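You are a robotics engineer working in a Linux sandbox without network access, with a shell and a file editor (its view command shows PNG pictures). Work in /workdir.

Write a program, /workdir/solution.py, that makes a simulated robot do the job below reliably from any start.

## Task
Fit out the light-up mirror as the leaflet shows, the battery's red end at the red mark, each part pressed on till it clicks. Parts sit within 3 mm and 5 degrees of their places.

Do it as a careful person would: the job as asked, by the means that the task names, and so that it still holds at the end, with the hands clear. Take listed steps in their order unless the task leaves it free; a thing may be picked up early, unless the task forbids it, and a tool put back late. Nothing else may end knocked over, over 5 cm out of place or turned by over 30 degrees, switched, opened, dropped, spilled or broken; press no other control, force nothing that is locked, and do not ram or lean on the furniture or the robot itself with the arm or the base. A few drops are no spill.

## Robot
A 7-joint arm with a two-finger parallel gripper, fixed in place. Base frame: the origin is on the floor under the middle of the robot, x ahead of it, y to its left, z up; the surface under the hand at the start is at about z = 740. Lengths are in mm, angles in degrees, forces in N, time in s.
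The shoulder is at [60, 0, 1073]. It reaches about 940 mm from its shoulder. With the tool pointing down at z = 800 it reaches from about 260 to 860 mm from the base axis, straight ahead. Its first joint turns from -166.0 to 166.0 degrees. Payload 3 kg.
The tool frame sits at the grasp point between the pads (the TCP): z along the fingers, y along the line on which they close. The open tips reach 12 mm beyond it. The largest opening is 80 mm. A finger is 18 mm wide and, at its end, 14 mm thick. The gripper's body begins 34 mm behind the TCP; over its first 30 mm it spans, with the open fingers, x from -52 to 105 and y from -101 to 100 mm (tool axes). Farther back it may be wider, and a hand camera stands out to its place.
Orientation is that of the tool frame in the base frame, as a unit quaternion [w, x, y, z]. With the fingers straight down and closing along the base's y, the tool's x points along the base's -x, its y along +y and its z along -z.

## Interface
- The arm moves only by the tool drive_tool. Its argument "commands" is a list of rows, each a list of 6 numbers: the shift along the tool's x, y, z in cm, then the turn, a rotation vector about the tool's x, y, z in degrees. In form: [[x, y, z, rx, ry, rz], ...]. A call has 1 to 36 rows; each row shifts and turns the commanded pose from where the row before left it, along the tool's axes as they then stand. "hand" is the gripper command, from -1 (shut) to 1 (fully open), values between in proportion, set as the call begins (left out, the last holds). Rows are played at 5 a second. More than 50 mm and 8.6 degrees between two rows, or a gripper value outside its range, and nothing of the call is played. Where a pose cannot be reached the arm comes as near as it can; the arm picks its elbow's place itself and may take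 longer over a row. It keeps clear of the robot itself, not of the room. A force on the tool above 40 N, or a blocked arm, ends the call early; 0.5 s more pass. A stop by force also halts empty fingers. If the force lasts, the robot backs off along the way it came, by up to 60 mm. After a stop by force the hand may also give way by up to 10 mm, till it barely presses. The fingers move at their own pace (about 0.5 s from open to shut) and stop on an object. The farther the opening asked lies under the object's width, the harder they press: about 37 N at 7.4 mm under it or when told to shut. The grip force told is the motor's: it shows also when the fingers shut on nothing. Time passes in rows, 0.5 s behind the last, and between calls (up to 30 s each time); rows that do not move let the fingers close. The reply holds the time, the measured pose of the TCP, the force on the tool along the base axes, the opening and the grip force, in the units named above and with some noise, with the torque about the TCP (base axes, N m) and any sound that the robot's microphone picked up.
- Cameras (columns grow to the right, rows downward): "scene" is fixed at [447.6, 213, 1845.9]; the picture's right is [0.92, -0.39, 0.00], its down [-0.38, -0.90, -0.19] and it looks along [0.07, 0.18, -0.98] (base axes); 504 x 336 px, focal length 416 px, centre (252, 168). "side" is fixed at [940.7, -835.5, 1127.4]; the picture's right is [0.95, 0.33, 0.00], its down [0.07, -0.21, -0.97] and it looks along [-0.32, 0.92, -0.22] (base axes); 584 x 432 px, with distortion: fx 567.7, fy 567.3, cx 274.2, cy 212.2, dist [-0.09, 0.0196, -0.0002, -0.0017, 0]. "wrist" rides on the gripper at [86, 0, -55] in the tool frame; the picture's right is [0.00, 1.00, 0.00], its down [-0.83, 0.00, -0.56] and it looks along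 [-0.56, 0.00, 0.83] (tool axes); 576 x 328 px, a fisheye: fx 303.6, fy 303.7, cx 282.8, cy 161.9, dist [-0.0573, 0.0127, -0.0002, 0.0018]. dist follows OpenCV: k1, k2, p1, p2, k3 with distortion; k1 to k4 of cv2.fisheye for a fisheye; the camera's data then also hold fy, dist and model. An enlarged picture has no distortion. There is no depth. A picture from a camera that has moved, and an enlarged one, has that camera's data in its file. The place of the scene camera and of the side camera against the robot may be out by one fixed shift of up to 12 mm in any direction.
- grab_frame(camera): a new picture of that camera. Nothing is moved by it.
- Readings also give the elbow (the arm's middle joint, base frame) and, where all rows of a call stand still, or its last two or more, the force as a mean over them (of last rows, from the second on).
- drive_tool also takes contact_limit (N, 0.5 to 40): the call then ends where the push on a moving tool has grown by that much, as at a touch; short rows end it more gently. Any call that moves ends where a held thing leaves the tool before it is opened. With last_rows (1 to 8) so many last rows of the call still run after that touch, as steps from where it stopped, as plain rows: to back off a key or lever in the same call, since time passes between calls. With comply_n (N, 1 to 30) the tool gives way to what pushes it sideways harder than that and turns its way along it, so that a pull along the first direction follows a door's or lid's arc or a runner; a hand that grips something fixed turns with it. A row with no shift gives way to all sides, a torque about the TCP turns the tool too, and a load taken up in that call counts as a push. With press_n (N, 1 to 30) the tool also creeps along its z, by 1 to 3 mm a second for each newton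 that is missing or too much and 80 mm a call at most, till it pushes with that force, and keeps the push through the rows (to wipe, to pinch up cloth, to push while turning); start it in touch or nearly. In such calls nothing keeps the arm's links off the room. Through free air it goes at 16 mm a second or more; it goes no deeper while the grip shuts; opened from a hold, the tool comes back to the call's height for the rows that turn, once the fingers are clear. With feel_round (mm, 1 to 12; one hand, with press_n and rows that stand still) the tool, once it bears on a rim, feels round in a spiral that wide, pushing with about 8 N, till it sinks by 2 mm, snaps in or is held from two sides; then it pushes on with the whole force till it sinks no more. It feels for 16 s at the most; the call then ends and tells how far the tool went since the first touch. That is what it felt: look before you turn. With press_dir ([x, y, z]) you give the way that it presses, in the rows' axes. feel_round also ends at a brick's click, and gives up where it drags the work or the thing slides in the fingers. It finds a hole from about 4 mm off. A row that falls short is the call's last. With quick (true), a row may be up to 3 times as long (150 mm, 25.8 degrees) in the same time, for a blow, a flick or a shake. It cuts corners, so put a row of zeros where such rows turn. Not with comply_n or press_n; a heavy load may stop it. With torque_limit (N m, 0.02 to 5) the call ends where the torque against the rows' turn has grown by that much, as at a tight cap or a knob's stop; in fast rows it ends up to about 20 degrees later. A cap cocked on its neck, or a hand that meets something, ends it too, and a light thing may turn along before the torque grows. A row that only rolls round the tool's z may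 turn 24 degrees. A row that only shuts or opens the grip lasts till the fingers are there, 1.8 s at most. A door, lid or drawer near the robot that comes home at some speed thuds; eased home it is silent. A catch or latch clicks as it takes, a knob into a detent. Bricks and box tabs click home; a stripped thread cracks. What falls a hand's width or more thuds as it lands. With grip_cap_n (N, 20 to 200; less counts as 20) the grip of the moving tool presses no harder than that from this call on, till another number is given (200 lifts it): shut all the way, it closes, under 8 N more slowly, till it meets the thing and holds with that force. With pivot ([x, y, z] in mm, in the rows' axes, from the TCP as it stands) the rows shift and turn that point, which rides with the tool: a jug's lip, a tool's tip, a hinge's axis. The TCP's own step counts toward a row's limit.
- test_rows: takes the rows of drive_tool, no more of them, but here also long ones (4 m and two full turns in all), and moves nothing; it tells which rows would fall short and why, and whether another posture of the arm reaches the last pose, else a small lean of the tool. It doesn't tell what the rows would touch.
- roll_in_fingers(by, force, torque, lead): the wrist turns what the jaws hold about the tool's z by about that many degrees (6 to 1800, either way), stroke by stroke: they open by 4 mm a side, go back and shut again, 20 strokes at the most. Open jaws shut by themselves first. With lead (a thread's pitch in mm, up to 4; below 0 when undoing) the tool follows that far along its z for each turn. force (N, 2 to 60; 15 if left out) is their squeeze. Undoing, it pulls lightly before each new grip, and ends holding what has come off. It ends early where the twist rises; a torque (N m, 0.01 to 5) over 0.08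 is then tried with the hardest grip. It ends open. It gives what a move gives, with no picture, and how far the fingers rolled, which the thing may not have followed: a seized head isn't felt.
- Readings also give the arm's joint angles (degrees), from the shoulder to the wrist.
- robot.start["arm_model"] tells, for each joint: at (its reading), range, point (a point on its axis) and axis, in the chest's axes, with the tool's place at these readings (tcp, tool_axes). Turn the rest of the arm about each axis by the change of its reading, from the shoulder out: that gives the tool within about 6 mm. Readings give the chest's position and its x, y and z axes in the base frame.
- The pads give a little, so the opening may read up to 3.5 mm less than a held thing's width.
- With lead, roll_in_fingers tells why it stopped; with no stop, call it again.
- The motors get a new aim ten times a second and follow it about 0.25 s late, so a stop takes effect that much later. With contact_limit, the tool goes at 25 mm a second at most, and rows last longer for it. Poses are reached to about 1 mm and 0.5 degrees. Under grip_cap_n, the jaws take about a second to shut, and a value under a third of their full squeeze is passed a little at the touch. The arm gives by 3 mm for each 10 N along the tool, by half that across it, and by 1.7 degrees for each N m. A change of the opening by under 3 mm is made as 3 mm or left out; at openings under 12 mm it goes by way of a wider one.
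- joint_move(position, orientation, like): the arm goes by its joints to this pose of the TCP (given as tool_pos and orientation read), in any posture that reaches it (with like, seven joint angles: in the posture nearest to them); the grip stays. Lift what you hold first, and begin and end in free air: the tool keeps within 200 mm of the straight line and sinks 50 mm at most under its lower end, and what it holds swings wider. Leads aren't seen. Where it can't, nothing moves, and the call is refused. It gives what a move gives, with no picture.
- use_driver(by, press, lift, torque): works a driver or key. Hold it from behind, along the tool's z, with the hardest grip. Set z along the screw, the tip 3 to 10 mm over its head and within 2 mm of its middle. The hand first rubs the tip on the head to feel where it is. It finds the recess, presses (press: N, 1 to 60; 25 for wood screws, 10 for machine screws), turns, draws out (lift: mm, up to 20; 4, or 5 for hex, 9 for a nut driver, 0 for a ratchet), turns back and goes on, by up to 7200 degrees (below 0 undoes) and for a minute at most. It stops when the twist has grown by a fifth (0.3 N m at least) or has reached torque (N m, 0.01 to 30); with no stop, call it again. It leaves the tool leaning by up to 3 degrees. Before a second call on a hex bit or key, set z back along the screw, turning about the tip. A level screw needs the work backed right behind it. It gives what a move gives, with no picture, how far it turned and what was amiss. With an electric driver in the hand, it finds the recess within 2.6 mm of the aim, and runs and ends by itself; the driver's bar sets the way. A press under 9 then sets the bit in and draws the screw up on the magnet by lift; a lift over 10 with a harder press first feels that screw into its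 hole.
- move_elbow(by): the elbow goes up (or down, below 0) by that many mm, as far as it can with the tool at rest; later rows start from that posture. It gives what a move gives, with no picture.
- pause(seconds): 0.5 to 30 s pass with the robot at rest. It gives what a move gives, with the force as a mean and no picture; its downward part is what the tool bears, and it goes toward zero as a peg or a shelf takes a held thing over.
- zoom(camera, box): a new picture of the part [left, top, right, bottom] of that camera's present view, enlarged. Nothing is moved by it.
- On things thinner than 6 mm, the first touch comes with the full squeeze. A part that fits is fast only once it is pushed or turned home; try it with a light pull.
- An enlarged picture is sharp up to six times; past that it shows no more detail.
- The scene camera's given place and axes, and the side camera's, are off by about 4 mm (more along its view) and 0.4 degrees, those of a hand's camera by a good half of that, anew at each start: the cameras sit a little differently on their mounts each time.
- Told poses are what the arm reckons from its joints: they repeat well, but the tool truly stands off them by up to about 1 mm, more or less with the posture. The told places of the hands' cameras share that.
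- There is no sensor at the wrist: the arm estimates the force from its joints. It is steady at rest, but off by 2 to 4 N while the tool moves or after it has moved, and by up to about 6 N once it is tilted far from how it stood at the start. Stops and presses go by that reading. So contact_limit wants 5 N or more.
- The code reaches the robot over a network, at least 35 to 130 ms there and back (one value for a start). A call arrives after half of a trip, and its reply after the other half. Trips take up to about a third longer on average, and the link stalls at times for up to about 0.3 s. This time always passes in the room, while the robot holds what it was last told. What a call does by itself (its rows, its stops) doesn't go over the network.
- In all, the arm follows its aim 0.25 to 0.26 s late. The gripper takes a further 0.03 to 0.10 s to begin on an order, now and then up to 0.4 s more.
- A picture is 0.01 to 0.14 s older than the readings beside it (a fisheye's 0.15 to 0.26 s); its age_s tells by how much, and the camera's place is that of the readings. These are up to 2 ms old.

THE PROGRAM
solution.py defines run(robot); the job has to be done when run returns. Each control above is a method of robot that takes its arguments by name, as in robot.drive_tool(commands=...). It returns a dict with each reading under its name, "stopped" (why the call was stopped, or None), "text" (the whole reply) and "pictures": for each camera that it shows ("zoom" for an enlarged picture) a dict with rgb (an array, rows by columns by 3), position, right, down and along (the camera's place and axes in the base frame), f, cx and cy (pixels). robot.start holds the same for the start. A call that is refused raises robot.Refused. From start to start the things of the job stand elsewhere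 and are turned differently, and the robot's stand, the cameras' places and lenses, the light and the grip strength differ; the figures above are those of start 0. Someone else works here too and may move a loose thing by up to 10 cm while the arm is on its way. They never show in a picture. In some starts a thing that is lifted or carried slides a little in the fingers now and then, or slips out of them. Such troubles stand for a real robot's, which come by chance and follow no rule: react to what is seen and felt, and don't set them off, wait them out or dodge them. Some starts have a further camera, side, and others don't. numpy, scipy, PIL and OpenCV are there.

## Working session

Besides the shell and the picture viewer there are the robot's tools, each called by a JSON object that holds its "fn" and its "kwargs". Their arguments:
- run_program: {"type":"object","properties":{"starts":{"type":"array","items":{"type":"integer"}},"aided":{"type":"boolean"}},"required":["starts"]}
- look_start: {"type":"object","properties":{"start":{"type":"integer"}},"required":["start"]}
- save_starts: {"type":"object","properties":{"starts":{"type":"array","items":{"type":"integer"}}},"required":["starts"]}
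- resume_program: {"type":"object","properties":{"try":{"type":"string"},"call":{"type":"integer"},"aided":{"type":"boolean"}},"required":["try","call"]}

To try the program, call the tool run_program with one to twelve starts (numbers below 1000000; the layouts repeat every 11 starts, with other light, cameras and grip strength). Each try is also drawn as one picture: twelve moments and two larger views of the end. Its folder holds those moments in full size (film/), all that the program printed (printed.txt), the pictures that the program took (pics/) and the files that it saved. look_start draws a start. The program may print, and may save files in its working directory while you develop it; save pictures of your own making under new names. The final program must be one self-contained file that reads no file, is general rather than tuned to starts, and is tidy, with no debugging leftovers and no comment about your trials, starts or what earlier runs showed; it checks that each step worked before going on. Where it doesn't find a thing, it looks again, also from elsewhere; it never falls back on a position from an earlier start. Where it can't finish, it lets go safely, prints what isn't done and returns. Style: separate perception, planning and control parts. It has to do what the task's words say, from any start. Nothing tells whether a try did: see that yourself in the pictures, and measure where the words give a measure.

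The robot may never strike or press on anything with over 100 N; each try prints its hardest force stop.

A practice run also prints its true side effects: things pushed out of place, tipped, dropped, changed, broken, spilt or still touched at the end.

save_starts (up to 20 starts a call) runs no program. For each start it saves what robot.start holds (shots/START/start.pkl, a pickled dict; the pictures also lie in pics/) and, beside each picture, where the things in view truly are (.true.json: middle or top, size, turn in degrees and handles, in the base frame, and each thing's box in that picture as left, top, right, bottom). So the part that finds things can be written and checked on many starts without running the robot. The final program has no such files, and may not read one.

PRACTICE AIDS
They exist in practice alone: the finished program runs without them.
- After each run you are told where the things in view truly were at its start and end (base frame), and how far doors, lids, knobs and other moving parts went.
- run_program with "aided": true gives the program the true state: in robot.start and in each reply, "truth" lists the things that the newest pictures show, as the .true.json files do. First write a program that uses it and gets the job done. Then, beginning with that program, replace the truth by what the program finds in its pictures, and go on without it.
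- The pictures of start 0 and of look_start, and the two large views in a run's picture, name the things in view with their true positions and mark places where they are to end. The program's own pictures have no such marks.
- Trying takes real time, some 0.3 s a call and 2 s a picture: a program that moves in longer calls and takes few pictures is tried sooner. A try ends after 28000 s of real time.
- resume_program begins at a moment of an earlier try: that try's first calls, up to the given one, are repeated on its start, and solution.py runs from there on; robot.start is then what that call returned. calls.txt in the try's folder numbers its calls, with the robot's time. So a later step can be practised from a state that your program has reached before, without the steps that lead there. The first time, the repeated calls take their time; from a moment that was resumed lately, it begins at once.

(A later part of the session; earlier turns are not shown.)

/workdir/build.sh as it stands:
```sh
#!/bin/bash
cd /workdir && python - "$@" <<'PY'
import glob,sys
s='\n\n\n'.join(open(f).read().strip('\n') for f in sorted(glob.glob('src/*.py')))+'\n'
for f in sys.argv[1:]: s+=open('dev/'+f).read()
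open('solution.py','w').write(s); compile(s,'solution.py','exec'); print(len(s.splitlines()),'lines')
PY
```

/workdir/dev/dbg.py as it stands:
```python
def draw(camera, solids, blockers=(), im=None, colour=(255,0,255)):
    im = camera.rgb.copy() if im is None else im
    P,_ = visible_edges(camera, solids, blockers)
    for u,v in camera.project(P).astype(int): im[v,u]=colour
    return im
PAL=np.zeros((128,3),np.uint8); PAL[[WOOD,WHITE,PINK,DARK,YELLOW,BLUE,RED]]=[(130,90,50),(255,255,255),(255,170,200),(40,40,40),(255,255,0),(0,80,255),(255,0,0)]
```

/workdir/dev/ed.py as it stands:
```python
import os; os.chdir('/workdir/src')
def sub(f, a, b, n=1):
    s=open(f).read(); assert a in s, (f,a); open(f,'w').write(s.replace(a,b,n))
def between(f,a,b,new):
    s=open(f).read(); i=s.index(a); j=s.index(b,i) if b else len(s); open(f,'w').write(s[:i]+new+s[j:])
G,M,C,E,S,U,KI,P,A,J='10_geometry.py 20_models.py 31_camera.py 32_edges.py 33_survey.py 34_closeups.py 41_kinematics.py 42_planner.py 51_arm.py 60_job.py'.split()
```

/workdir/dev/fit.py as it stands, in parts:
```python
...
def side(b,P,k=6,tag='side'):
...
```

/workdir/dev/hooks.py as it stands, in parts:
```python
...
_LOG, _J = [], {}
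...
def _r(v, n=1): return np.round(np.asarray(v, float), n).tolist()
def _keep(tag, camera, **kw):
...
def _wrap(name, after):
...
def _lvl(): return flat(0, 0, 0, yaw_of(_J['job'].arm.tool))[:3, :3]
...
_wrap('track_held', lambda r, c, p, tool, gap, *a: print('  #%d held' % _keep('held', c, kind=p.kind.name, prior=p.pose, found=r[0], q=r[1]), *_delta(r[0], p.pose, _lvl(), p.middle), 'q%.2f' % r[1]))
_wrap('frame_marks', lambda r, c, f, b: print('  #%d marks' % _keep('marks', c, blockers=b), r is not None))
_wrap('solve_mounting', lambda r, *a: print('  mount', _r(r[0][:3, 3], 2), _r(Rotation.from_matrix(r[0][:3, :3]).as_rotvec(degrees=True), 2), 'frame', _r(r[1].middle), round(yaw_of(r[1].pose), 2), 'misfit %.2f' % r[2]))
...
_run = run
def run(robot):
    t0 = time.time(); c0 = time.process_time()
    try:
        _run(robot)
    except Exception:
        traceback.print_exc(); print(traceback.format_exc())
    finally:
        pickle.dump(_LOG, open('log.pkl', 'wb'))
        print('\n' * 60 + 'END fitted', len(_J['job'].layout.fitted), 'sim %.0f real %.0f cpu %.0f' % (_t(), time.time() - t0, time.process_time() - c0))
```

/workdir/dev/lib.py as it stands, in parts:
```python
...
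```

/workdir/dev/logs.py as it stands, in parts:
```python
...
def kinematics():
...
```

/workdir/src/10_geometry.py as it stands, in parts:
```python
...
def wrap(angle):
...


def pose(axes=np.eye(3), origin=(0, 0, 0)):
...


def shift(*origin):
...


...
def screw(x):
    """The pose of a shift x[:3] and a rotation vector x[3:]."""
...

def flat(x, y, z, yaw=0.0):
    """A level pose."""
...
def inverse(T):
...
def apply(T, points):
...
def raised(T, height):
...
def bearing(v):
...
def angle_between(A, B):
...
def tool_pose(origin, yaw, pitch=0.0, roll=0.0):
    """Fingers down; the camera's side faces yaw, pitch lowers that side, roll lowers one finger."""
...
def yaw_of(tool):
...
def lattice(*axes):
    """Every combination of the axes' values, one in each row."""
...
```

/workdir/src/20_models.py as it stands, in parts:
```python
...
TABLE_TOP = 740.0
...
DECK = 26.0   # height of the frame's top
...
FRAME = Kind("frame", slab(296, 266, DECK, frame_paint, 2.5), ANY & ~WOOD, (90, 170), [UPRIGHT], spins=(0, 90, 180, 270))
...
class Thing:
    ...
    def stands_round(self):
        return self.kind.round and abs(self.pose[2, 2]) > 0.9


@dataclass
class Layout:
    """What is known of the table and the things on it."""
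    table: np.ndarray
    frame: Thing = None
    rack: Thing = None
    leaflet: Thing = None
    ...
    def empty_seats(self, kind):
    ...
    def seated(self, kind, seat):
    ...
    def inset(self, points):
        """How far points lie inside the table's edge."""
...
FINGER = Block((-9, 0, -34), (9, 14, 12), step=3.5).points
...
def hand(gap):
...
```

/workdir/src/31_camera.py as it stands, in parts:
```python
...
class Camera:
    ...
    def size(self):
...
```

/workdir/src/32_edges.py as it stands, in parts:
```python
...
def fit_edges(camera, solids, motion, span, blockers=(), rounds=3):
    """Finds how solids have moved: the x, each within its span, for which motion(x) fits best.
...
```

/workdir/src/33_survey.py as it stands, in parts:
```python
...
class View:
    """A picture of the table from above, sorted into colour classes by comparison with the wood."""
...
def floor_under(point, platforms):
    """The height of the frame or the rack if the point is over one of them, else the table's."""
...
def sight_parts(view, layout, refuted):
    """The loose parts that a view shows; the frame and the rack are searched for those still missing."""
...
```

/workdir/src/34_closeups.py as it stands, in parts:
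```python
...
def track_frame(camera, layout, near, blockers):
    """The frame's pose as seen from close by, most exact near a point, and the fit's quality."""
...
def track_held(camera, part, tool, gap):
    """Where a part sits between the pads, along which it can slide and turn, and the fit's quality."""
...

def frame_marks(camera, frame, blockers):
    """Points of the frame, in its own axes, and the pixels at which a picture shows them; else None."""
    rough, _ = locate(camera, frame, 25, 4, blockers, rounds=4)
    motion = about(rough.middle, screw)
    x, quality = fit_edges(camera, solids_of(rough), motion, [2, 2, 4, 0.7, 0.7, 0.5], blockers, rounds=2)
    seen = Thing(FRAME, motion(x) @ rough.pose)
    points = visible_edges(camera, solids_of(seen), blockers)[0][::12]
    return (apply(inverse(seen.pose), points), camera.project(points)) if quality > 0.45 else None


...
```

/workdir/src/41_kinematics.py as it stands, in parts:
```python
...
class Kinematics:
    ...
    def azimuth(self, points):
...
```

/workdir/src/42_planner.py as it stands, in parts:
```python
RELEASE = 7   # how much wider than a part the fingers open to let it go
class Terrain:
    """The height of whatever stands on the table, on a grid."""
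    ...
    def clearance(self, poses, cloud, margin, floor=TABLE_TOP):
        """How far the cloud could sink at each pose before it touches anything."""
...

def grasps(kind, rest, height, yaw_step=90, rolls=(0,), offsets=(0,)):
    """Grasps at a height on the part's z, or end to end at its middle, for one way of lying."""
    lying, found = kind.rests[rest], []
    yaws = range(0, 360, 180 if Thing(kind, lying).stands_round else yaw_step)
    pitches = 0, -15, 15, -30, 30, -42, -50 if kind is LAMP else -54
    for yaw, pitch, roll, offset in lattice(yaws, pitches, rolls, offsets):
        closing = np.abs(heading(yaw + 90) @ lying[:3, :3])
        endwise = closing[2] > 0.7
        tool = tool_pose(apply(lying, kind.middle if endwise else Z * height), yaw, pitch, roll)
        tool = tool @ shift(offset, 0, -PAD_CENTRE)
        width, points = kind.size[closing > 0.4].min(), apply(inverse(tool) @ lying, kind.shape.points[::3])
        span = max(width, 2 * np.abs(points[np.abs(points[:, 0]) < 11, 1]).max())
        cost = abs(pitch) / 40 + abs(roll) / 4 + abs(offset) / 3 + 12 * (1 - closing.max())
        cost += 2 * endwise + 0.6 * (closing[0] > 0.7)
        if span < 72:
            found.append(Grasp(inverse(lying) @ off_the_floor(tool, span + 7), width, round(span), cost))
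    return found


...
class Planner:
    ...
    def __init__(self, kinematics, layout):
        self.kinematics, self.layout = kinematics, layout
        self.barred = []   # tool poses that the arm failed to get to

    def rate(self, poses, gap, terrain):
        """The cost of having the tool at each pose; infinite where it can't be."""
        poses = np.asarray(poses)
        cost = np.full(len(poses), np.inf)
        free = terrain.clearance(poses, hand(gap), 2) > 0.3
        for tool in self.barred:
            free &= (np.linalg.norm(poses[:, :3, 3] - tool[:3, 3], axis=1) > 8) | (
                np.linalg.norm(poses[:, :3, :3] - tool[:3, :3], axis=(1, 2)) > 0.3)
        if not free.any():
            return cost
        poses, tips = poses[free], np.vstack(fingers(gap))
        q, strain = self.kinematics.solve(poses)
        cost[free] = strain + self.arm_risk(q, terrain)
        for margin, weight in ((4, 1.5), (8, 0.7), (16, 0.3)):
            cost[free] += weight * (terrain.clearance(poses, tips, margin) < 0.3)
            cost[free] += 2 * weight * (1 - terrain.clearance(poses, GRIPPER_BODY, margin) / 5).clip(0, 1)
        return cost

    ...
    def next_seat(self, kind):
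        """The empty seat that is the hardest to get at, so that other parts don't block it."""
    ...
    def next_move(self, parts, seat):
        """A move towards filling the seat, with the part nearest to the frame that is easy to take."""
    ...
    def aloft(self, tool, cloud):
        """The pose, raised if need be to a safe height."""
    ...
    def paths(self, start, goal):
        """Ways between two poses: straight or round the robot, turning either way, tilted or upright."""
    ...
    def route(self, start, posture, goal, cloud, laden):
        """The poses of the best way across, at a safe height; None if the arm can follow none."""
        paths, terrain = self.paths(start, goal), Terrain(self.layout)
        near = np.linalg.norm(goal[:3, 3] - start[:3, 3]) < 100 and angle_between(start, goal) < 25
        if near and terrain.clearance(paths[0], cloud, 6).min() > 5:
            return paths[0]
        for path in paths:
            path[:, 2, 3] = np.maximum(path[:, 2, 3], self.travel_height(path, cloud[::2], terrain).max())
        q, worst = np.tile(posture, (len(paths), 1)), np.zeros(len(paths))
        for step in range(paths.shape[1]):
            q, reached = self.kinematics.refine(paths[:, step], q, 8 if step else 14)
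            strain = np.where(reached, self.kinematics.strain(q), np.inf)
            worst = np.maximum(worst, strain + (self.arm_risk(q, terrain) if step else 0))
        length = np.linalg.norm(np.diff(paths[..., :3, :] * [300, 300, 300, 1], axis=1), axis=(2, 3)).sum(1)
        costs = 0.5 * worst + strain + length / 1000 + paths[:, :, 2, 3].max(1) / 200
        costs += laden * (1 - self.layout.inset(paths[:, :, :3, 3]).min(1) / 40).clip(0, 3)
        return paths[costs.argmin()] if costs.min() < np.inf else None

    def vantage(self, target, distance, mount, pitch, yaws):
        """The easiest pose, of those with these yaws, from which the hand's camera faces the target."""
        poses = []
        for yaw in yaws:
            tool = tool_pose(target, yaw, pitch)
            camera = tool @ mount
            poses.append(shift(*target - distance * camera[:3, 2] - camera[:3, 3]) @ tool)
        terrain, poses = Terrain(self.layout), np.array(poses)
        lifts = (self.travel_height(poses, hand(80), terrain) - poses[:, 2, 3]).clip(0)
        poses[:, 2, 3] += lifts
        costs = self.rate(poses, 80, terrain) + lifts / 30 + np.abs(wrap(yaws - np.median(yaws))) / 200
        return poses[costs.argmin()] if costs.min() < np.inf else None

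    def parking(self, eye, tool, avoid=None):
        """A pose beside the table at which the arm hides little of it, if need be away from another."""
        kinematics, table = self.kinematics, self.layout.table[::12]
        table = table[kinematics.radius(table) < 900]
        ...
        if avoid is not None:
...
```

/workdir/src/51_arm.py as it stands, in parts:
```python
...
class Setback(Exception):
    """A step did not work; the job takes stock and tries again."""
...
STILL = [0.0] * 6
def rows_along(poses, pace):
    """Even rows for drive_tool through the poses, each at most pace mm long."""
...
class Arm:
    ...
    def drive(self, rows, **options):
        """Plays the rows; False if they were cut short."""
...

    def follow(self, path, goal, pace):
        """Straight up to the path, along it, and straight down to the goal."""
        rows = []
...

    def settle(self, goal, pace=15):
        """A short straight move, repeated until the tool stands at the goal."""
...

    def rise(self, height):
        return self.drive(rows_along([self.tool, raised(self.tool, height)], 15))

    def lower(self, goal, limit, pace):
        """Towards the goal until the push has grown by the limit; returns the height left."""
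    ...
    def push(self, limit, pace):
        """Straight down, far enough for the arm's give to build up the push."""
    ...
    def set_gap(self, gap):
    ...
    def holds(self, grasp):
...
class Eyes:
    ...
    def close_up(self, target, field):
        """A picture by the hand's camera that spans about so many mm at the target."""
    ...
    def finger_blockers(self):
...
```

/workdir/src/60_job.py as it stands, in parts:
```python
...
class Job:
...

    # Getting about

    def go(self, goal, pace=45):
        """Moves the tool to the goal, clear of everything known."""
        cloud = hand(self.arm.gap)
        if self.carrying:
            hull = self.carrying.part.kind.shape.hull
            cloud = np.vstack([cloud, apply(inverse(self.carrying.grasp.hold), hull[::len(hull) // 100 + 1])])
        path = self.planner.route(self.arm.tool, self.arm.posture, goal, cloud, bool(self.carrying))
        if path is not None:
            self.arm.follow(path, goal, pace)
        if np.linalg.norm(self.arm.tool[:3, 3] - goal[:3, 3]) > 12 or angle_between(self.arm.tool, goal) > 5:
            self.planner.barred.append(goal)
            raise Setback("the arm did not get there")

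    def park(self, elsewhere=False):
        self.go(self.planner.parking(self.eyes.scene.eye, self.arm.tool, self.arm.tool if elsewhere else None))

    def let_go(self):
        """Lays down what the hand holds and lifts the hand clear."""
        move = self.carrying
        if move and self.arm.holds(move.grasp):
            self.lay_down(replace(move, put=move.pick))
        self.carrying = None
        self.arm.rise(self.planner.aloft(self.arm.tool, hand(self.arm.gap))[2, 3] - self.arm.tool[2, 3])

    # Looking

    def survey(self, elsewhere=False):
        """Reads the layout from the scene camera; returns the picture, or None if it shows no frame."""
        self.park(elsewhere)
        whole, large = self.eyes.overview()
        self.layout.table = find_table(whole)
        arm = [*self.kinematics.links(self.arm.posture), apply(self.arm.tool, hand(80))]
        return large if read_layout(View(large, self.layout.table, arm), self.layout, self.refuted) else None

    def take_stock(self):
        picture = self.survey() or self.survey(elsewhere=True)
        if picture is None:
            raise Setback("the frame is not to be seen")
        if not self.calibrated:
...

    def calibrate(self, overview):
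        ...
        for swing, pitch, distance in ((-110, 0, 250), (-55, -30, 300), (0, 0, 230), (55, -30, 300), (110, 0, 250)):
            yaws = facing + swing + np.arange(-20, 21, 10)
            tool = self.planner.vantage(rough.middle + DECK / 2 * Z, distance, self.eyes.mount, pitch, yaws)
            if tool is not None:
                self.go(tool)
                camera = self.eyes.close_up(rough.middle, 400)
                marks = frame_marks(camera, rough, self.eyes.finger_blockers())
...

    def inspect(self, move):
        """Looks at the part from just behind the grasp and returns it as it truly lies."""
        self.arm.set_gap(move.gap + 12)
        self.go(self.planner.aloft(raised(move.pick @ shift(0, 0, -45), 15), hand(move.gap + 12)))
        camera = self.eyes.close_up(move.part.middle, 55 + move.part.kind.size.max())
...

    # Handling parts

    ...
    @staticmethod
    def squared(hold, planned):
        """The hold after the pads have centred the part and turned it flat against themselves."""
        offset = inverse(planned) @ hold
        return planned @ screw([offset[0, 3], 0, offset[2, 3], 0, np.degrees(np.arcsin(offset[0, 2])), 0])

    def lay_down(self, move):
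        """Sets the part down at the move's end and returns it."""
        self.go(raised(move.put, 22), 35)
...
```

```bash
cd /workdir/dev && python - <<'EOF'
from ed import *
sub(P,'''        near = np.linalg.norm(goal[:3, 3] - start[:3, 3]) < 100 and angle_between(start, goal) < 25
        if near and terrain.clearance(paths[0], cloud, 6).min() > 5:
            return paths[0]
''','')
between(P,'        for tool in self.barred:','        if not free.any','')
sub(P,'''        for margin, weight in ((4''','''        for tool in self.failed:
            cost[free] += 4 * (np.linalg.norm(poses[:, :2, 3] - tool[:2, 3], axis=1) < 50) * (
                np.linalg.norm(poses[:, :3, :3] - tool[:3, :3], axis=(1, 2)) < 0.3)
        for margin, weight in ((4''')
sub(P,'self.barred = []','self.failed = []')
between(A,'    def follow','    def settle','''    def travel(self, *legs, pace):
        """Along each leg's poses, with a halt between legs so that no corner is cut."""
        legs = [rows_along(leg, pace) for leg in legs]
        rows = [row for leg in legs if np.abs(leg).sum() > 0.02 for row in leg + [STILL]]
        if not self.drive(rows + [STILL] * 2):
            raise Setback(f"a move ended early: {self.state['stopped']}")

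''')
between(A,'    def settle','    def rise','''    def settle(self, goal):
        """A short straight move, repeated until the tool stands at the goal."""
        for _ in range(3):
            if np.linalg.norm(self.tool[:3, 3] - goal[:3, 3]) > 0.4 or angle_between(self.tool, goal) > 0.4:
                self.travel([self.tool, goal], pace=15)

''')
sub(U,'def frame_marks','''def slide_in_hand(expected, seen, tool):
    """The held part's pose, with a slide along the pads believed only as far as it exceeds the noise."""
    centre = pose(tool[:3, :3], expected.middle)
    change = inverse(centre) @ seen @ inverse(expected.pose) @ centre
    x = np.r_[change[:3, 3], Rotation.from_matrix(change[:3, :3]).as_rotvec(degrees=True)]
    noise = np.array([0.5, 0, 0.5, 0, 1.5, 0])
    return centre @ screw(x - x.clip(-noise, noise) * (np.abs(x) < 3 * noise)) @ inverse(centre) @ expected.pose


def seat_offset(camera, layout, kind, seat, blockers, play):
    """How a part stands off its seat, up to play mm too high, and the fit's quality."""
    part = layout.seated(kind, seat)
    x, quality = fit_edges(camera, [(kind.shape, raised(part.pose, play / 2))], lambda x: shift(*x),
                           [3, 3, 3 + play / 2], blockers)
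    return x + play / 2 * Z, quality


def frame_marks''')
between(J,'    # Getting about','    # Looking','''    # Getting about

    def go(self, goal):
        """Moves the tool to the goal, or to a safe height over it, clear of everything known."""
        arm, cloud = self.arm, hand(self.arm.gap)
        if self.carrying:
            hull = self.carrying.part.kind.shape.hull
            cloud = np.vstack([cloud, apply(inverse(self.carrying.grasp.hold), hull[::len(hull) // 100 + 1])])
        goal = self.planner.aloft(goal, cloud)
        path = self.planner.route(arm.tool, arm.posture, goal, cloud, bool(self.carrying))
        if path is not None:
            arm.travel([arm.tool, path[0]], path, [path[-1], goal], pace=35 if self.carrying else 45)
        if np.linalg.norm(arm.tool[:3, 3] - goal[:3, 3]) > 12 or angle_between(arm.tool, goal) > 5:
            self.planner.failed.append(goal)
            raise Setback("the arm did not get there")
        self.check_grip()
        return goal

    def face(self, target, distance, pitch, yaws=range(0, 360, 20)):
        """Takes the hand's camera to where it faces the target; False if there is no such place."""
        tool = self.planner.vantage(target, distance, self.eyes.mount, pitch, np.array(yaws), self.arm.tool)
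        if tool is not None:
            self.go(tool)
        return tool is not None

    def park(self, elsewhere=False):
        self.go(self.planner.parking(self.eyes.scene.eye, self.arm.tool, self.arm.tool if elsewhere else None))

    def check_grip(self):
        if self.carrying and not self.arm.holds(self.carrying.grasp):
            raise Setback("the part slipped out")

    def let_go(self):
        """Lays down what the hand holds, where it was taken from, and lifts the hand clear."""
        if self.carrying and self.arm.holds(self.carrying.grasp):
            self.lay_down(replace(self.carrying, put=self.carrying.pick))
        self.carrying = None
        self.arm.set_gap(self.arm.gap + RELEASE)
        self.arm.rise(self.planner.aloft(self.arm.tool, hand(self.arm.gap))[2, 3] - self.arm.tool[2, 3])

''')
sub(P,'''    def vantage(self, target, distance, mount, pitch, yaws):''','''    def vantage(self, target, distance, mount, pitch, yaws, now):''')
sub(P,'np.abs(wrap(yaws - np.median(yaws))) / 200','np.abs(wrap(yaws - yaw_of(now))) / 400')
sub(J,'''            yaws = facing + swing + np.arange(-20, 21, 10)
            tool = self.planner.vantage(rough.middle + DECK / 2 * Z, distance, self.eyes.mount, pitch, yaws)
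            if tool is not None:
                self.go(tool)
''','''            if self.face(rough.middle + DECK / 2 * Z, distance, pitch, facing + swing + np.array([-10, 0, 10])):
''')
sub(J,'''self.go(self.planner.aloft(raised(move.pick @ shift(0, 0, -45), 15), hand(move.gap + 12)))''','''self.go(raised(move.pick @ shift(0, 0, -45), 15))''')
between(J,'    # Handling parts','def run(robot)','''    def loose(self, kind):
        return [part for part in self.layout.loose if part.kind is kind]

    def sweep(self, kind):
        """Looks over the table with the hand's camera until it sees a part of the kind."""
        self.arm.set_gap(80)
        for spot in self.planner.lookouts():
            if not self.loose(kind) and self.face(spot, 330, -30):
                view = View(self.eyes.close_up(spot, 500), self.layout.table, self.eyes.finger_blockers())
                self.layout.loose += [part for part in sight_parts(view, self.layout, self.refuted) if part.kind is kind]

    def sight_frame(self, near, blockers=()):
        """The frame's pose, as exact as it can be had round a point on it."""
        camera = self.eyes.close_up(near, 400)
        frame, quality = track_frame(camera, self.layout, near, [*self.eyes.finger_blockers(), *blockers])
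        if quality < 0.45:
            raise Setback("the frame is not where it was")
        if np.linalg.norm(apply(frame @ inverse(self.layout.frame.pose), near) - near) > 2.5:
            self.layout.frame = Thing(FRAME, flat(*frame[:2, 3], TABLE_TOP, yaw_of(frame)))
        return frame

    def sits(self, kind, seat, play=0.0):
        """Whether the hand's camera shows a part of the kind in the seat, or up to play mm over it."""
        middle = self.layout.seated(kind, seat).middle
        layout = replace(self.layout, frame=Thing(FRAME, self.sight_frame(middle)))
        camera = self.eyes.close_up(middle, 55 + kind.size.max())
        offset, quality = seat_offset(camera, layout, kind, seat, self.eyes.finger_blockers(), play)
        return quality > 0.3 and np.linalg.norm(offset - offset[2].clip(0, play) * Z) < 3

    # Handling parts

    def fit_one(self, kind):
        if not self.loose(kind):
            self.survey(elsewhere=True)
        if not self.loose(kind) and self.press_stray(kind):
            return
        if not self.loose(kind):
            self.sweep(kind)
        parts, seat = self.loose(kind), self.planner.next_seat(kind)
        if not parts:
            raise Setback("none is to be seen")
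        for _ in range(5):
            move = self.confirmed_move(parts, seat)
            self.pick(move)
            if move.seat:
                return self.fit(move)
            parts = [self.lay_down(move)]
        raise Setback("no good grasp came of laying it down")

    def confirmed_move(self, parts, seat):
        """The next move, planned anew on a close look at its part until the two agree."""
        looked = None
        for _ in range(4):
            move = self.planner.next_move(parts, seat)
            if move is None:
                break
            if looked and np.linalg.norm(move.part.middle - looked.part.middle) < 10:
                return move
            looked, parts = move, [self.inspect(move)]
        raise Setback("no way to take it was found")

    def pick(self, move):
        arm = self.arm
        arm.set_gap(move.gap)
        arm.settle(self.go(move.pick))
        if arm.lower(move.pick, 8, 5) > 2.5:
            self.planner.failed.append(move.pick)
            raise Setback("the hand met something on its way down")
        hold = squared(inverse(move.part.pose) @ arm.tool, move.grasp.hold)
        arm.set_gap(0)
        if not arm.holds(move.grasp):
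            arm.set_gap(move.gap - RELEASE)
            raise Setback("the fingers did not close on the part")
        move.put, move.grasp = move.put @ inverse(move.grasp.hold) @ hold, replace(move.grasp, hold=hold)
        self.carrying = move
        self.layout.loose.remove(move.part)

    def lay_down(self, move):
        """Sets the part down at the move's end and returns it."""
        self.go(move.put)
        self.arm.lower(move.put, 7, 5)
        self.check_grip()
        part = Thing(move.part.kind, self.arm.tool @ inverse(move.grasp.hold))
        part = part.settled(floor_under(part.middle, [self.layout.frame]))
        self.arm.set_gap(move.gap)
        self.carrying = None
        self.layout.loose.append(part)
        return part

    def fit(self, move):
        """Carries the part to its seat, presses it home and checks that it stays there."""
        kind, arm = move.part.kind, self.arm
        goal, clicks = self.line_up(move), arm.clicks
        self.insert(move, goal)
        arm.push(30, 0.7)
        self.check_grip()
        if arm.clicks == clicks:
            self.sight_frame(goal[:3, 3], [apply(arm.tool @ inverse(move.grasp.hold), kind.shape.hull)])
        arm.rise(max(0.0, 0.2 * arm.state["wrist_force"][2] - 1))
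        arm.set_gap(move.grasp.width + RELEASE)
        self.carrying = None
        arm.rise(35)
        if arm.clicks == clicks:
            self.poke(kind, move.seat)
        self.confirm(kind, move.seat)

    def line_up(self, move):
        """Brings the part over its seat; returns the tool's pose that seats it, as the pictures have it."""
        kind, arm = move.part.kind, self.arm
        place = inverse(self.layout.frame.pose) @ move.put @ inverse(move.grasp.hold)
        self.go(raised(move.put, kind.entry + 12))
        held = Thing(kind, arm.tool @ inverse(move.grasp.hold))
        frame = self.sight_frame(self.layout.seated(kind, move.seat).middle, [held.hull])
        seen, quality = track_held(self.eyes.close_up(held.middle, 45 + kind.size.max()), held, arm.tool, arm.gap)
        if quality < 0.3:
            raise Setback("the part has shifted in the fingers")
        return frame @ place @ inverse(slide_in_hand(held, seen, arm.tool)) @ arm.tool

    def insert(self, move, goal):
        """Lowers the held part into its seat, as far as it goes without being pressed."""
        kind, arm = move.part.kind, self.arm
        mouth = raised(goal, kind.entry + 4)
        if arm.lower(mouth, 8, 5) > 3:
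            raise Setback("the hand met something on its way down")
        arm.settle(mouth)
        arm.lower(raised(goal, -1), 7, 2)
        for remedy in (lambda: arm.push(15, 1), arm.feel_round, lambda: arm.push(15, 1), None):
            self.check_grip()
            if arm.tool[2, 3] - goal[2, 3] < 4:
                return
            if remedy is None:
                raise Setback("it did not go into its seat")
            self.sight_frame(goal[:3, 3], [apply(arm.tool @ inverse(move.grasp.hold), kind.shape.hull)])
            remedy()

    def poke(self, kind, seat):
        """Presses a part that stands in its seat home with the shut fingertips."""
        part = self.layout.seated(kind, seat)
        goal = self.planner.poking(part)
        self.layout.loose.append(Thing(kind, raised(part.pose, kind.entry)))
        self.go(raised(goal, kind.entry + 12))
        self.layout.loose.pop()
        self.arm.set_gap(0)
        self.arm.lower(raised(goal, -2), 7, 3)
        self.arm.push(34, 0.7)
        self.arm.rise(45)
        self.arm.set_gap(60)

    def confirm(self, kind, seat):
        self.arm.travel(pace=15)
        if not self.sits(kind, seat):
            raise Setback("it is not seen in its seat")
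        self.layout.fitted.append((kind, seat))

    def press_stray(self, kind):
        """Presses home a part that has come to stand in a seat; False if there is none."""
        self.arm.set_gap(60)
        for seat in self.layout.empty_seats(kind):
            if self.face(self.layout.seated(kind, seat).middle, 170, 0) and self.sits(kind, seat, kind.entry):
                self.poke(kind, seat)
                self.confirm(kind, seat)
                return True
        return False


''')
sub(P,'''    def parking(''','''    def poking(self, part):
        """The easiest pose that has the shut fingertips on top of the part."""
        top = np.r_[part.middle[:2], part.hull[:, 2].max() + FINGER[:, 2].max()]
        poses = [tool_pose(top, yaw) for yaw in range(0, 360, 15)]
        return poses[self.rate(poses, 0, Terrain(self.layout)).argmin()]

    def lookouts(self):
        """Places spread over the part of the table that the arm can reach, from side to side."""
        spots = lattice(*[np.arange(-880, 881, 220)] * 2, [TABLE_TOP])
        radius = self.kinematics.radius(spots)
        spots = spots[(radius > 250) & (radius < 860) & (self.layout.inset(spots) > -40)]
        return spots[np.argsort(self.kinematics.azimuth(spots))]

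    def parking(''')
sub(P,'''def grasps(''','''def squared(hold, planned):
    """A hold once the pads have centred the part and turned it flat against themselves."""
    offset = inverse(planned) @ hold
    return planned @ screw([offset[0, 3], 0, offset[2, 3], 0, np.degrees(np.arcsin(offset[0, 2])), 0])


def grasps(''')
sub(M,'''        return self.kind.round and abs(self.pose[2, 2]) > 0.9
''','''        return self.kind.round and abs(self.pose[2, 2]) > 0.9

    def settled(self, floor):
        """The thing as it comes to rest on a level floor."""
        lying = self.kind.rests[self.rest]
        rolls = self.kind.round and not self.stands_round
        ahead = self.pose[:3, 2] if rolls else (self.pose @ inverse(lying))[:3, 0]
        return Thing(self.kind, flat(*self.middle[:2], floor, bearing(ahead)) @ lying)
''')
sub('../dev/hooks.py',"_wrap('frame_marks'","""_wrap('seat_offset', lambda r, c, l, k, s, b, play: print('  #%d sits' % _keep('sits', c, kind=k.name, prior=l.seated(k, s).pose, found=shift(*r[0]) @ l.seated(k, s).pose, q=r[1]), _r(r[0] @ _lvl()), 'q%.2f' % r[1]))
_wrap('frame_marks'""")
sub('../dev/hooks.py',"print('\\n' * 60 + 'END fitted', len(_J['job'].layout.fitted),","print(' ' * 2500 + '\\nEND fitted', len(_J['job'].layout.fitted),")
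EOF
cd .. && ./build.sh hooks.py && python -c "import solution"
```

```text
1796 lines
```

{"fn": "run_program", "kwargs": {"starts": [0,1,2,3]}}

```text
start 0: the program ran to its end; ended at 672 s after 363 calls; force stops 0; side effects: none; picture: runs/020_start0/film.png
truly, at the start (base frame, mm): mirror frame middle [490.0, 362.0, 759.0], turned -45.0 degrees; plug-in lamp middle [826.0, 284.0, 748.0], turned -123.0 degrees; frosted globe middle [182.0, 628.0, 758.0], turned -36.0 degrees; plug-in lamp middle [799.0, 314.0, 748.0], turned 9.0 degrees; frosted globe middle [448.0, 645.0, 758.0], turned -162.0 degrees; plug-in lamp middle [789.0, 258.0, 748.0], turned 116.0 degrees; frosted globe middle [424.0, 569.0, 758.0], turned -65.0 degrees; plug-in lamp middle [875.0, 145.0, 748.0], turned 33.0 degrees; frosted globe middle [264.0, 482.0, 758.0], turned 39.0 degrees; plug-in lamp middle [628.0, 143.0, 748.0], turned -24.0 degrees; frosted globe middle [118.0, 519.0, 758.0], turned -45.0 degrees; plug-in lamp middle [756.0, 383.0, 748.0], turned -46.0 degrees; frosted globe middle [525.0, 593.0, 758.0], turned 107.0 degrees; plug-in lamp middle [800.0, 0.0, 748.0], turned -99.0 degrees; frosted globe middle [347.0, 595.0, 758.0], turned -106.0 degrees; plug-in lamp middle [886.0, 214.0, 748.0], turned 39.0 degrees
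truly, at the end (base frame, mm): mirror frame middle [490.0, 362.0, 759.0], turned -46.0 degrees; plug-in lamp middle [645.0, -34.0, 748.0], turned -19.0 degrees; frosted globe middle [182.0, 628.0, 758.0], turned -36.0 degrees; plug-in lamp middle [589.0, 404.0, 782.0], turned -31.0 degrees; frosted globe middle [448.0, 645.0, 758.0], turned -162.0 degrees; plug-in lamp middle [789.0, 258.0, 748.0], turned 116.0 degrees; frosted globe middle [424.0, 569.0, 758.0], turned -65.0 degrees; plug-in lamp middle [875.0, 145.0, 748.0], turned 33.0 degrees; frosted globe middle [264.0, 482.0, 758.0], turned 39.0 degrees; plug-in lamp middle [643.0, 349.0, 782.0], turned -47.0 degrees; frosted globe middle [118.0, 519.0, 758.0], turned -45.0 degrees; plug-in lamp middle [376.0, 412.0, 782.0], turned 13.0 degrees; frosted globe middle [525.0, 593.0, 758.0], turned 107.0 degrees; plug-in lamp middle [800.0, 0.0, 748.0], turned -99.0 degrees; frosted globe middle [347.0, 595.0, 758.0], turned -106.0 degrees; plug-in lamp middle [95.0, 596.0, 748.0], turned -135.0 degrees
                                                                                                                                                                                                                                                                                                                                                                                                                                                                                                                                                                                                                                                                                                                                                                                                                                                                                                                                                                                                                                                                                                                                                                                                                                                                                                                                                                         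                                                                                                                                                                                                                                                                                                                                                                                                                                                                                                                                                                                                                                                                                                                                                                                                                                                                                                                                                                                                                                                                                                                                                                                     
END fitted 2 sim 672 real 712 cpu 69

start 1: the program ran to its end; ended at 1147 s after 603 calls; force stops 1, the hardest at 40 N; side effects: none; picture: runs/020_start1/film.png
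truly, at the start (base frame, mm): mirror frame middle [483.0, 350.0, 759.0], turned -116.0 degrees; plug-in lamp middle [541.0, 46.0, 748.0], turned 152.0 degrees; frosted globe middle [259.0, 443.0, 758.0], turned 133.0 degrees; plug-in lamp middle [832.0, 87.0, 748.0], turned 158.0 degrees; frosted globe middle [414.0, 592.0, 758.0], turned 24.0 degrees; plug-in lamp middle [848.0, 258.0, 748.0], turned -179.0 degrees; frosted globe middle [169.0, 660.0, 758.0], turned -45.0 degrees; plug-in lamp middle [658.0, -53.0, 748.0], turned 40.0 degrees; frosted globe middle [291.0, 526.0, 758.0], turned 153.0 degrees; plug-in lamp middle [630.0, 33.0, 748.0], turned 31.0 degrees; frosted globe middle [325.0, 606.0, 758.0], turned -52.0 degrees; plug-in lamp middle [592.0, 166.0, 748.0], turned 93.0 degrees; frosted globe middle [165.0, 466.0, 758.0], turned -33.0 degrees; plug-in lamp middle [601.0, 88.0, 748.0], turned -82.0 degrees; frosted globe middle [356.0, 680.0, 758.0], turned 126.0 degrees; plug-in lamp middle [705.0, -33.0, 748.0], turned -137.0 degrees
truly, at the end (base frame, mm): mirror frame middle [482.0, 350.0, 759.0], turned -117.0 degrees; plug-in lamp middle [454.0, 235.0, 782.0], turned -26.0 degrees; frosted globe middle [454.0, 235.0, 789.0], turned -102.0 degrees; plug-in lamp middle [554.0, 271.0, 782.0], turned -13.0 degrees; frosted globe middle [101.0, 701.0, 758.0], turned -90.0 degrees; plug-in lamp middle [519.0, 202.0, 782.0], turned -12.0 degrees; frosted globe middle [169.0, 660.0, 758.0], turned -45.0 degrees; plug-in lamp middle [493.0, 475.0, 782.0], turned 19.0 degrees; frosted globe middle [99.0, 601.0, 758.0], turned -91.0 degrees; plug-in lamp middle [389.0, 267.0, 782.0], turned 30.0 degrees; frosted globe middle [251.0, 497.0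, 758.0], turned -180.0 degrees; plug-in lamp middle [623.0, 409.0, 782.0], turned -8.0 degrees; frosted globe middle [165.0, 466.0, 758.0], turned -33.0 degrees; plug-in lamp middle [558.0, 442.0, 782.0], turned -29.0 degrees; frosted globe middle [356.0, 680.0, 758.0], turned 126.0 degrees; plug-in lamp middle [589.0, 340.0, 782.0], turned 32.0 degrees
                                                                                                                                                                                                                                                                                                                                                                                                                                                                                                                                                                                                                                                                                                                                                                                                                                                                                                                                                                                                                                                                                                                                                                                                                                                                                                                                                                                                                                                                                                                                                                                                                                                                                                                                                                                                                                                                                                                                                                                                                                                                                                                           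                                                                                                                                                                                                                                                                                                                                                                                                                                
END fitted 8 sim 1147 real 1202 cpu 102

start 2: the program ran to its end; ended at 1146 s after 587 calls; force stops 1, the hardest at 78 N; side effects: none; picture: runs/020_start2/film.png
truly, at the start (base frame, mm): mirror frame middle [409.0, 447.0, 759.0], turned 46.0 degrees; plug-in lamp middle [646.0, 486.0, 748.0], turned -53.0 degrees; frosted globe middle [616.0, 547.0, 758.0], turned 172.0 degrees; plug-in lamp middle [464.0, 260.0, 748.0], turned -55.0 degrees; frosted globe middle [358.0, 692.0, 758.0], turned -136.0 degrees; plug-in lamp middle [617.0, 154.0, 748.0], turned 79.0 degrees; frosted globe middle [115.0, 816.0, 758.0], turned 62.0 degrees; plug-in lamp middle [572.0, 211.0, 748.0], turned 11.0 degrees; frosted globe middle [450.0, 698.0, 758.0], turned -3.0 degrees; plug-in lamp middle [728.0, 128.0, 748.0], turned 141.0 degrees; frosted globe middle [202.0, 628.0, 758.0], turned -29.0 degrees; plug-in lamp middle [522.0, 314.0, 748.0], turned 133.0 degrees; frosted globe middle [255.0, 577.0, 758.0], turned 178.0 degrees; plug-in lamp middle [601.0, 349.0, 748.0], turned 98.0 degrees; frosted globe middle [168.0, 755.0, 758.0], turned -57.0 degrees; plug-in lamp middle [508.0, 235.0, 748.0], turned 71.0 degrees
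truly, at the end (base frame, mm): mirror frame middle [406.0, 449.0, 759.0], turned 46.0 degrees; plug-in lamp middle [254.0, 435.0, 782.0], turned 13.0 degrees; frosted globe middle [633.0, 97.0, 758.0], turned -70.0 degrees; plug-in lamp middle [416.0, 601.0, 782.0], turned -5.0 degrees; frosted globe middle [100.0, 650.0, 758.0], turned -120.0 degrees; plug-in lamp middle [306.0, 384.0, 782.0], turned 30.0 degrees; frosted globe middle [115.0, 816.0, 758.0], turned 62.0 degrees; plug-in lamp middle [358.0, 333.0, 782.0], turned 15.0 degrees; frosted globe middle [755.0, 103.0, 758.0], turned -5.0 degrees; plug-in lamp middle [362.0, 546.0, 782.0], turned 58.0 degrees; frosted globe middle [202.0, 648.0, 758.0], turned 90.0 degrees; plug-in lamp middle [468.0, 550.0, 782.0], turned -46.0 degrees; frosted globe middle [254.0, 435.0, 789.0], turned -59.0 degrees; plug-in lamp middle [520.0, 499.0, 782.0], turned 3.0 degrees; frosted globe middle [168.0, 755.0, 758.0], turned -57.0 degrees; plug-in lamp middle [307.0, 490.0, 782.0], turned 16.0 degrees
                                                                                                                                                                                                                                                                                                                                                                                                                                                                                                                                                                                                                                                                                                                                                                                                                                                                                                                                                                                                                                                                                                                                                                                                                                                                                                                                                                                  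                                                                                                                                                                                                                                                                                                                                                                                                                                                                                                                                                                                                                                                                                                                                                                                                                                                                                                                                                                                                                                                                                                                                                                          
END fitted 8 sim 1146 real 1205 cpu 96

start 3: the program ran to its end; ended at 1207 s after 611 calls; force stops 0; side effects: none; picture: runs/020_start3/film.png
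truly, at the start (base frame, mm): mirror frame middle [416.0, 292.0, 759.0], turned -34.0 degrees; plug-in lamp middle [493.0, 37.0, 748.0], turned -8.0 degrees; frosted globe middle [370.0, 535.0, 763.0], turned -40.0 degrees; plug-in lamp middle [569.0, 82.0, 748.0], turned -99.0 degrees; frosted globe middle [530.0, 488.0, 758.0], turned -154.0 degrees; plug-in lamp middle [583.0, 409.0, 748.0], turned 14.0 degrees; frosted globe middle [303.0, 719.0, 758.0], turned 99.0 degrees; plug-in lamp middle [611.0, 143.0, 748.0], turned 166.0 degrees; frosted globe middle [309.0, 558.0, 758.0], turned 143.0 degrees; plug-in lamp middle [877.0, 227.0, 748.0], turned 41.0 degrees; frosted globe middle [346.0, 626.0, 758.0], turned 156.0 degrees; plug-in lamp middle [873.0, 135.0, 748.0], turned 165.0 degrees; frosted globe middle [453.0, 569.0, 758.0], turned 80.0 degrees; plug-in lamp middle [652.0, 359.0, 748.0], turned -11.0 degrees; frosted globe middle [280.0, 467.0, 758.0], turned -116.0 degrees; plug-in lamp middle [642.0, 95.0, 748.0], turned 59.0 degrees
truly, at the end (base frame, mm): mirror frame middle [417.0, 292.0, 759.0], turned -34.0 degrees; plug-in lamp middle [488.0, 190.0, 782.0], turned -18.0 degrees; frosted globe middle [101.0, 649.0, 758.0], turned 57.0 degrees; plug-in lamp middle [440.0, 397.0, 782.0], turned 28.0 degrees; frosted globe middle [200.0, 649.0, 758.0], turned -122.0 degrees; plug-in lamp middle [295.0, 319.0, 782.0], turned 28.0 degrees; frosted globe middle [303.0, 719.0, 758.0], turned 99.0 degrees; plug-in lamp middle [335.0, 379.0, 782.0], turned 59.0 degrees; frosted globe middle [309.0, 558.0, 758.0], turned 143.0 degrees; plug-in lamp middle [505.0, 354.0, 782.0], turned -15.0 degrees; frosted globe middle [346.0, 626.0, 758.0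], turned 156.0 degrees; plug-in lamp middle [569.0, 311.0, 782.0], turned 10.0 degrees; frosted globe middle [502.0, 501.0, 758.0], turned -151.0 degrees; plug-in lamp middle [376.0, 440.0, 782.0], turned 24.0 degrees; frosted globe middle [335.0, 379.0, 789.0], turned -48.0 degrees; plug-in lamp middle [528.0, 250.0, 782.0], turned 7.0 degrees
                                                                                                                                                                                                                                                                                                                                                                                                                                                                                                                                                                                                                                                                                                                                                                                                                                                                                                                                                                                                                                                                                                                                                                                                                                                                                                                                                                                                                                                                                                                                                                                                                                                                                                                                                                                                                                                                                                                                                                                                                                                                                                                                    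                                                                                                                                                                                                                                                                                                                                                                                                                       
END fitted 8 sim 1207 real 1278 cpu 112
```

```bash
cd /workdir && cat > dev/ev.sh <<'EOF'
#!/bin/bash
# setbacks with the line before
for d in "$@"; do echo "== $d"; grep -E -B${B:-1} '^(lamp|globe|battery|cover|button|knob|Stopped|Traceback|Not)|POKE' $d/printed.txt | grep -v '^--' | cut -c1-${W:-170} | head -${N:-24}; done
EOF
chmod +x dev/ev.sh; dev/ev.sh runs/020_start{0,1,2,3}; grep -h sits runs/020_start[01]/printed.txt | tr '\n' ' '
```

```text
== runs/020_start0
  #24 sits [-3.3, 0.2, -0.9] q0.47
lamp: it is not seen in its seat
     {'contact_limit': 8} [0.3, -0.1, 28.3] F [-4.5, 1.0, -0.8] gap 14.4  stop
lamp: the hand met something on its way down
  #31 examine lamp 0 [648.0, 49.8] moved [5.6, 1.0, 0.0] 18 q0.00
lamp: the part is not where it was seen
     {'contact_limit': 8} [0.8, -1.7, 28.1] F [-4.7, 1.0, 0.4] gap 14.4  stop
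lamp: the hand met something on its way down
     {'contact_limit': 8} [-0.5, 0.4, 28.3] F [-3.6, 0.4, 1.1] gap 14.4  stop
lamp: the hand met something on its way down
     {'contact_limit': 8} [0.9, -0.4, 28.4] F [-4.0, 3.1, 0.6] gap 14.1  stop
lamp: the hand met something on its way down
     {'contact_limit': 8} [1.3, -0.0, 28.2] F [-4.2, 1.7, -0.2] gap 14.4  stop
lamp: the hand met something on its way down
     {'contact_limit': 8} [0.1, 0.5, 28.0] F [-2.8, 1.9, -0.5] gap 14.7  stop
lamp: the hand met something on its way down
Stopped: no lamp would go on.
== runs/020_start1
  #49 sits [0.6, 0.1, 0.0] q0.62
lamp: the arm did not get there
  #63 frame [-0.4, -0.2, 0.9] [0.0, 0.0, -0.3] q0.42
globe: the frame is not where it was
     {'contact_limit': 8} [-0.8, -1.5, 41.7] F [1.1, 0.9, -0.6] gap 37.2  stop
globe: the hand met something on its way down
     {'contact_limit': 8} [1.4, 0.8, 41.1] F [0.0, 2.8, 0.4] gap 37.2  stop
globe: the hand met something on its way down
     {'contact_limit': 8} [4.9, 0.8, 40.2] F [0.7, 1.3, -1.7] gap 37.2  stop
globe: the hand met something on its way down
     {'contact_limit': 8} [2.1, 1.3, 41.6] F [-1.2, 2.6, -0.3] gap 37.6  stop
globe: the hand met something on its way down
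     {'contact_limit': 8} [1.4, 0.4, 40.7] F [-0.7, 1.7, 0.9] gap 37.2  stop
globe: the hand met something on its way down
     {'contact_limit': 8} [1.2, 0.1, 40.1] F [-0.3, 2.5, 0.2] gap 37.6  stop
globe: the hand met something on its way down
     {'contact_limit': 8} [0.9, -0.1, 40.4] F [-0.6, 0.6, -0.3] gap 37.2  stop
globe: the hand met something on its way down
Stopped: no globe would go on.
== runs/020_start2
     {'contact_limit': 15} [6.9, -0.0, 6.0] F [3.4, 1.7, 3.5] gap 14.7  stop
lamp: it did not go into its seat
  #64 frame [-0.4, -0.0, 0.7] [0.0, 0.0, 0.4] q0.31
globe: the frame is not where it was
  #68 frame [-1.7, 3.4, 0.6] [0.0, 0.0, -0.2] q0.36
globe: the frame is not where it was
     {} [644.1, 139.3, 833.6] F [3.1, 0.4, 0.8] gap 0.0  stopped in row 32: the held thing left the tool; the commanded pose is now the measured one
globe: a move ended early: stopped in row 32: the held thing left the tool; the commanded pose is now the measured one
  #72 frame [-0.4, 0.3, 0.5] [0.0, 0.0, 0.4] q0.34
globe: the frame is not where it was
  #76 frame [-1.4, 0.3, -0.0] [0.0, 0.0, 0.0] q0.39
globe: the frame is not where it was
  #80 frame [-0.9, 0.1, 0.1] [0.0, 0.0, -0.0] q0.37
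globe: the frame is not where it was
  #83 frame [-1.0, 0.4, 0.0] [0.0, 0.0, 0.5] q0.33
globe: the frame is not where it was
  #86 frame [-0.5, 0.6, 0.7] [0.0, 0.0, 0.3] q0.33
globe: the frame is not where it was
Stopped: no globe would go on.
== runs/020_start3
  #61 frame [-0.6, 0.5, -0.9] [0.0, 0.0, 0.1] q0.41
globe: the frame is not where it was
     {'contact_limit': 8} [0.2, 0.5, 42.1] F [-0.5, 2.8, 0.9] gap 37.5  stop
globe: the hand met something on its way down
     {'contact_limit': 15} [1.7, 2.4, 33.7] F [-1.5, 2.8, 1.4] gap 37.5  stop
globe: it did not go into its seat
     {'contact_limit': 8} [1.5, -0.1, 41.2] F [-2.4, 2.8, 0.8] gap 37.5  stop
globe: the hand met something on its way down
     {'contact_limit': 8} [1.1, -0.7, 41.0] F [-1.6, 2.1, 0.5] gap 37.8  stop
globe: the hand met something on its way down
     {'contact_limit': 8} [1.8, -0.6, 40.9] F [-1.7, 1.8, 1.8] gap 37.5  stop
globe: the hand met something on its way down
     {'contact_limit': 8} [0.2, 0.4, 41.6] F [-1.5, 2.4, 0.4] gap 37.5  stop
globe: the hand met something on its way down
     {'contact_limit': 8} [1.5, -0.5, 41.6] F [-2.4, 2.2, 0.4] gap 37.5  stop
globe: the hand met something on its way down
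Stopped: no globe would go on.
  #12 sits [1.5, -0.0, 0.6] q0.63   #18 sits [-0.9, 0.3, 0.1] q0.61   #24 sits [-3.3, 0.2, -0.9] q0.47   #13 sits [1.3, 0.3, 0.2] q0.65   #19 sits [0.7, -0.0, 0.2] q0.62   #25 sits [-0.0, 0.2, 0.2] q0.67   #31 sits [-0.0, -0.3, 0.3] q0.69   #37 sits [1.6, 0.1, 0.3] q0.69   #44 sits [1.2, -0.0, 0.2] q0.65   #49 sits [0.6, 0.1, 0.0] q0.62   #56 sits [0.1, 0.3, 0.0] q0.61 
```

```bash
cd /workdir/dev && python logs.py 020_start2 62 64 65 68 69 55 && sed -n '/#57/,/#69/p' ../runs/020_start2/printed.txt | cut -c1-150; grep -B12 "did not go into" ../runs/020_start2/printed.txt | cut -c1-200;  grep -B3 -A3 "did not get there" ../runs/020_start1/printed.txt | cut -c1-200; grep -h "stopped in" ../runs/020_start[12]/printed.txt | grep -v feel_r | cut -c1-250
```

```text
  #57 held [1.3, -0.0, 0.2] [-0.0, 0.2, -0.0] q0.88
     {'contact_limit': 8} [0.0, 0.3, 14.3] F [1.7, 0.9, 1.5] gap 14.5  
     {'contact_limit': 7} [0.7, -0.1, 1.3] F [2.3, 3.1, 6.8] gap 14.5  
     {'contact_limit': 30} [1.2, 0.2, 0.1] F [-1.0, -6.6, 33.9] gap 14.5 snap 
  #58 frame [-1.3, -0.1, 0.4] [0.0, 0.0, 0.1] q0.69
  #59 sits [1.7, 0.7, 0.4] q0.64
  #60 examine globe 0 [255.4, 578.0] moved [-0.0, 0.4, 0.0] 1 q0.76
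t654 pick globe [255.0, 578.0] pitch -15 gap 52 cost 4.0 -> [97.0, 652.0]
   gap 37.2 40.6
  #61 examine globe 0 [99.4, 650.1] moved [0.5, 0.2, 0.0] 0 q0.96
t680 pick globe [99.0, 650.0] pitch -54 gap 52 cost 1.8 -> (-116, 100, 52.0)
   gap 37.2 41.2
  #62 frame [-0.4, 0.3, 0.4] [0.0, 0.0, 0.4] q0.62
  #63 held [0.6, -0.1, 0.1] [-0.0, -1.1, -0.0] q0.88
     {'contact_limit': 8} [0.0, -0.5, 34.1] F [1.3, 0.7, 1.1] gap 37.4  
     {'contact_limit': 7} [0.3, -0.6, 1.1] F [0.6, 0.0, 6.1] gap 37.4  
     {'contact_limit': 30} [-0.0, -0.2, -0.3] F [1.0, -1.7, 2.9] gap 37.4 snap stop
  #64 frame [-0.4, -0.0, 0.7] [0.0, 0.0, 0.4] q0.31
globe: the frame is not where it was
  #65 survey True [0, 8, 1, 1, 1, 1] odd [] [409.8, 447.6, 753.0]
  #66 examine globe 0 [615.9, 547.4] moved [-0.2, 0.2, 0.0] 0 q0.69
t738 pick globe [616.0, 547.0] pitch 0 gap 52 cost 3.6 -> [702.0, 97.0]
   gap 37.0 40.6
  #67 examine globe 0 [702.1, 100.6] moved [1.9, -0.4, 0.0] 2 q0.91
t766 pick globe [702.0, 101.0] pitch -54 gap 52 cost 1.8 -> (-116, 100, 52.0)
   gap 37.4 40.9
  #68 frame [-1.7, 3.4, 0.6] [0.0, 0.0, -0.2] q0.36
globe: the frame is not where it was
     {} [644.1, 139.3, 833.6] F [3.1, 0.4, 0.8] gap 0.0  stopped in row 32: the held thing left the tool; the commanded pose is now the measured one
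globe: a move ended early: stopped in row 32: the held thing left the tool; the commanded pose is now the measured one
  #69 survey True [0, 8, 1, 1, 1, 1] odd [] [406.8, 448.3, 753.0]
t538 pick lamp [698.0, 99.0] pitch -50 gap 29 cost 1.4 -> (39, 100, 38.0)
   gap 14.7 41.0
  #49 frame [-1.1, -0.3, 0.1] [0.0, 0.0, 0.1] q0.83
  #50 held [7.5, -0.1, -1.8] [-0.0, -8.0, -0.0] q0.46
     {'contact_limit': 8} [0.9, -1.0, 13.5] F [2.0, 0.5, 2.0] gap 14.5  
     {'contact_limit': 7} [0.2, 0.0, 8.4] F [1.8, -0.3, 2.7] gap 14.5  stop
  #51 frame [-0.3, -1.6, -0.3] [0.0, 0.0, 1.4] q0.72
     {'contact_limit': 15} [2.3, 0.2, 7.9] F [1.6, -0.3, 4.3] gap 14.5  stop
  #52 frame [0.7, 3.0, -0.1] [0.0, 0.0, -1.8] q0.62
     {'press_n': 9, 'feel_round': 4} [3.0, -0.5, 7.6] F [1.8, 0.2, 2.8] gap 14.7  stopped in row 7: the force on the tool passed its limit at 78 N (the readings are from after the stop); the commanded
  #53 frame [-0.6, -0.4, -0.0] [0.0, 0.0, 0.2] q0.61
     {'contact_limit': 15} [6.9, -0.0, 6.0] F [3.4, 1.7, 3.5] gap 14.7  stop
lamp: it did not go into its seat
     {'contact_limit': 30} [1.4, 0.1, -1.4] F [-5.4, -3.7, 28.4] gap 14.4 snap 
  #48 frame [0.5, -0.7, 0.6] [0.0, 0.0, -0.0] q0.78
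  #49 sits [0.6, 0.1, 0.0] q0.62
lamp: the arm did not get there
  #50 survey True [1, 8, 1, 1, 1, 1] odd [] [482.0, 350.3, 753.0]
  #51 examine lamp 0 [704.3, -32.4] moved [1.9, 0.8, 0.0] 1 q0.77
t548 pick lamp [704.0, -32.0] pitch -0 gap 29 cost 2.4 -> [702.0, -3.0]
     {} [644.1, 139.3, 833.6] F [3.1, 0.4, 0.8] gap 0.0  stopped in row 32: the held thing left the tool; the commanded pose is now the measured one
globe: a move ended early: stopped in row 32: the held thing left the tool; the commanded pose is now the measured one
```

View /workdir/m1.png

```text
read_image /workdir/m1.png failed: ret.returncode=1, ret.stderr=b'convert: the picture is 4536x2016 pixels; each side may be at most 4096\n'
```

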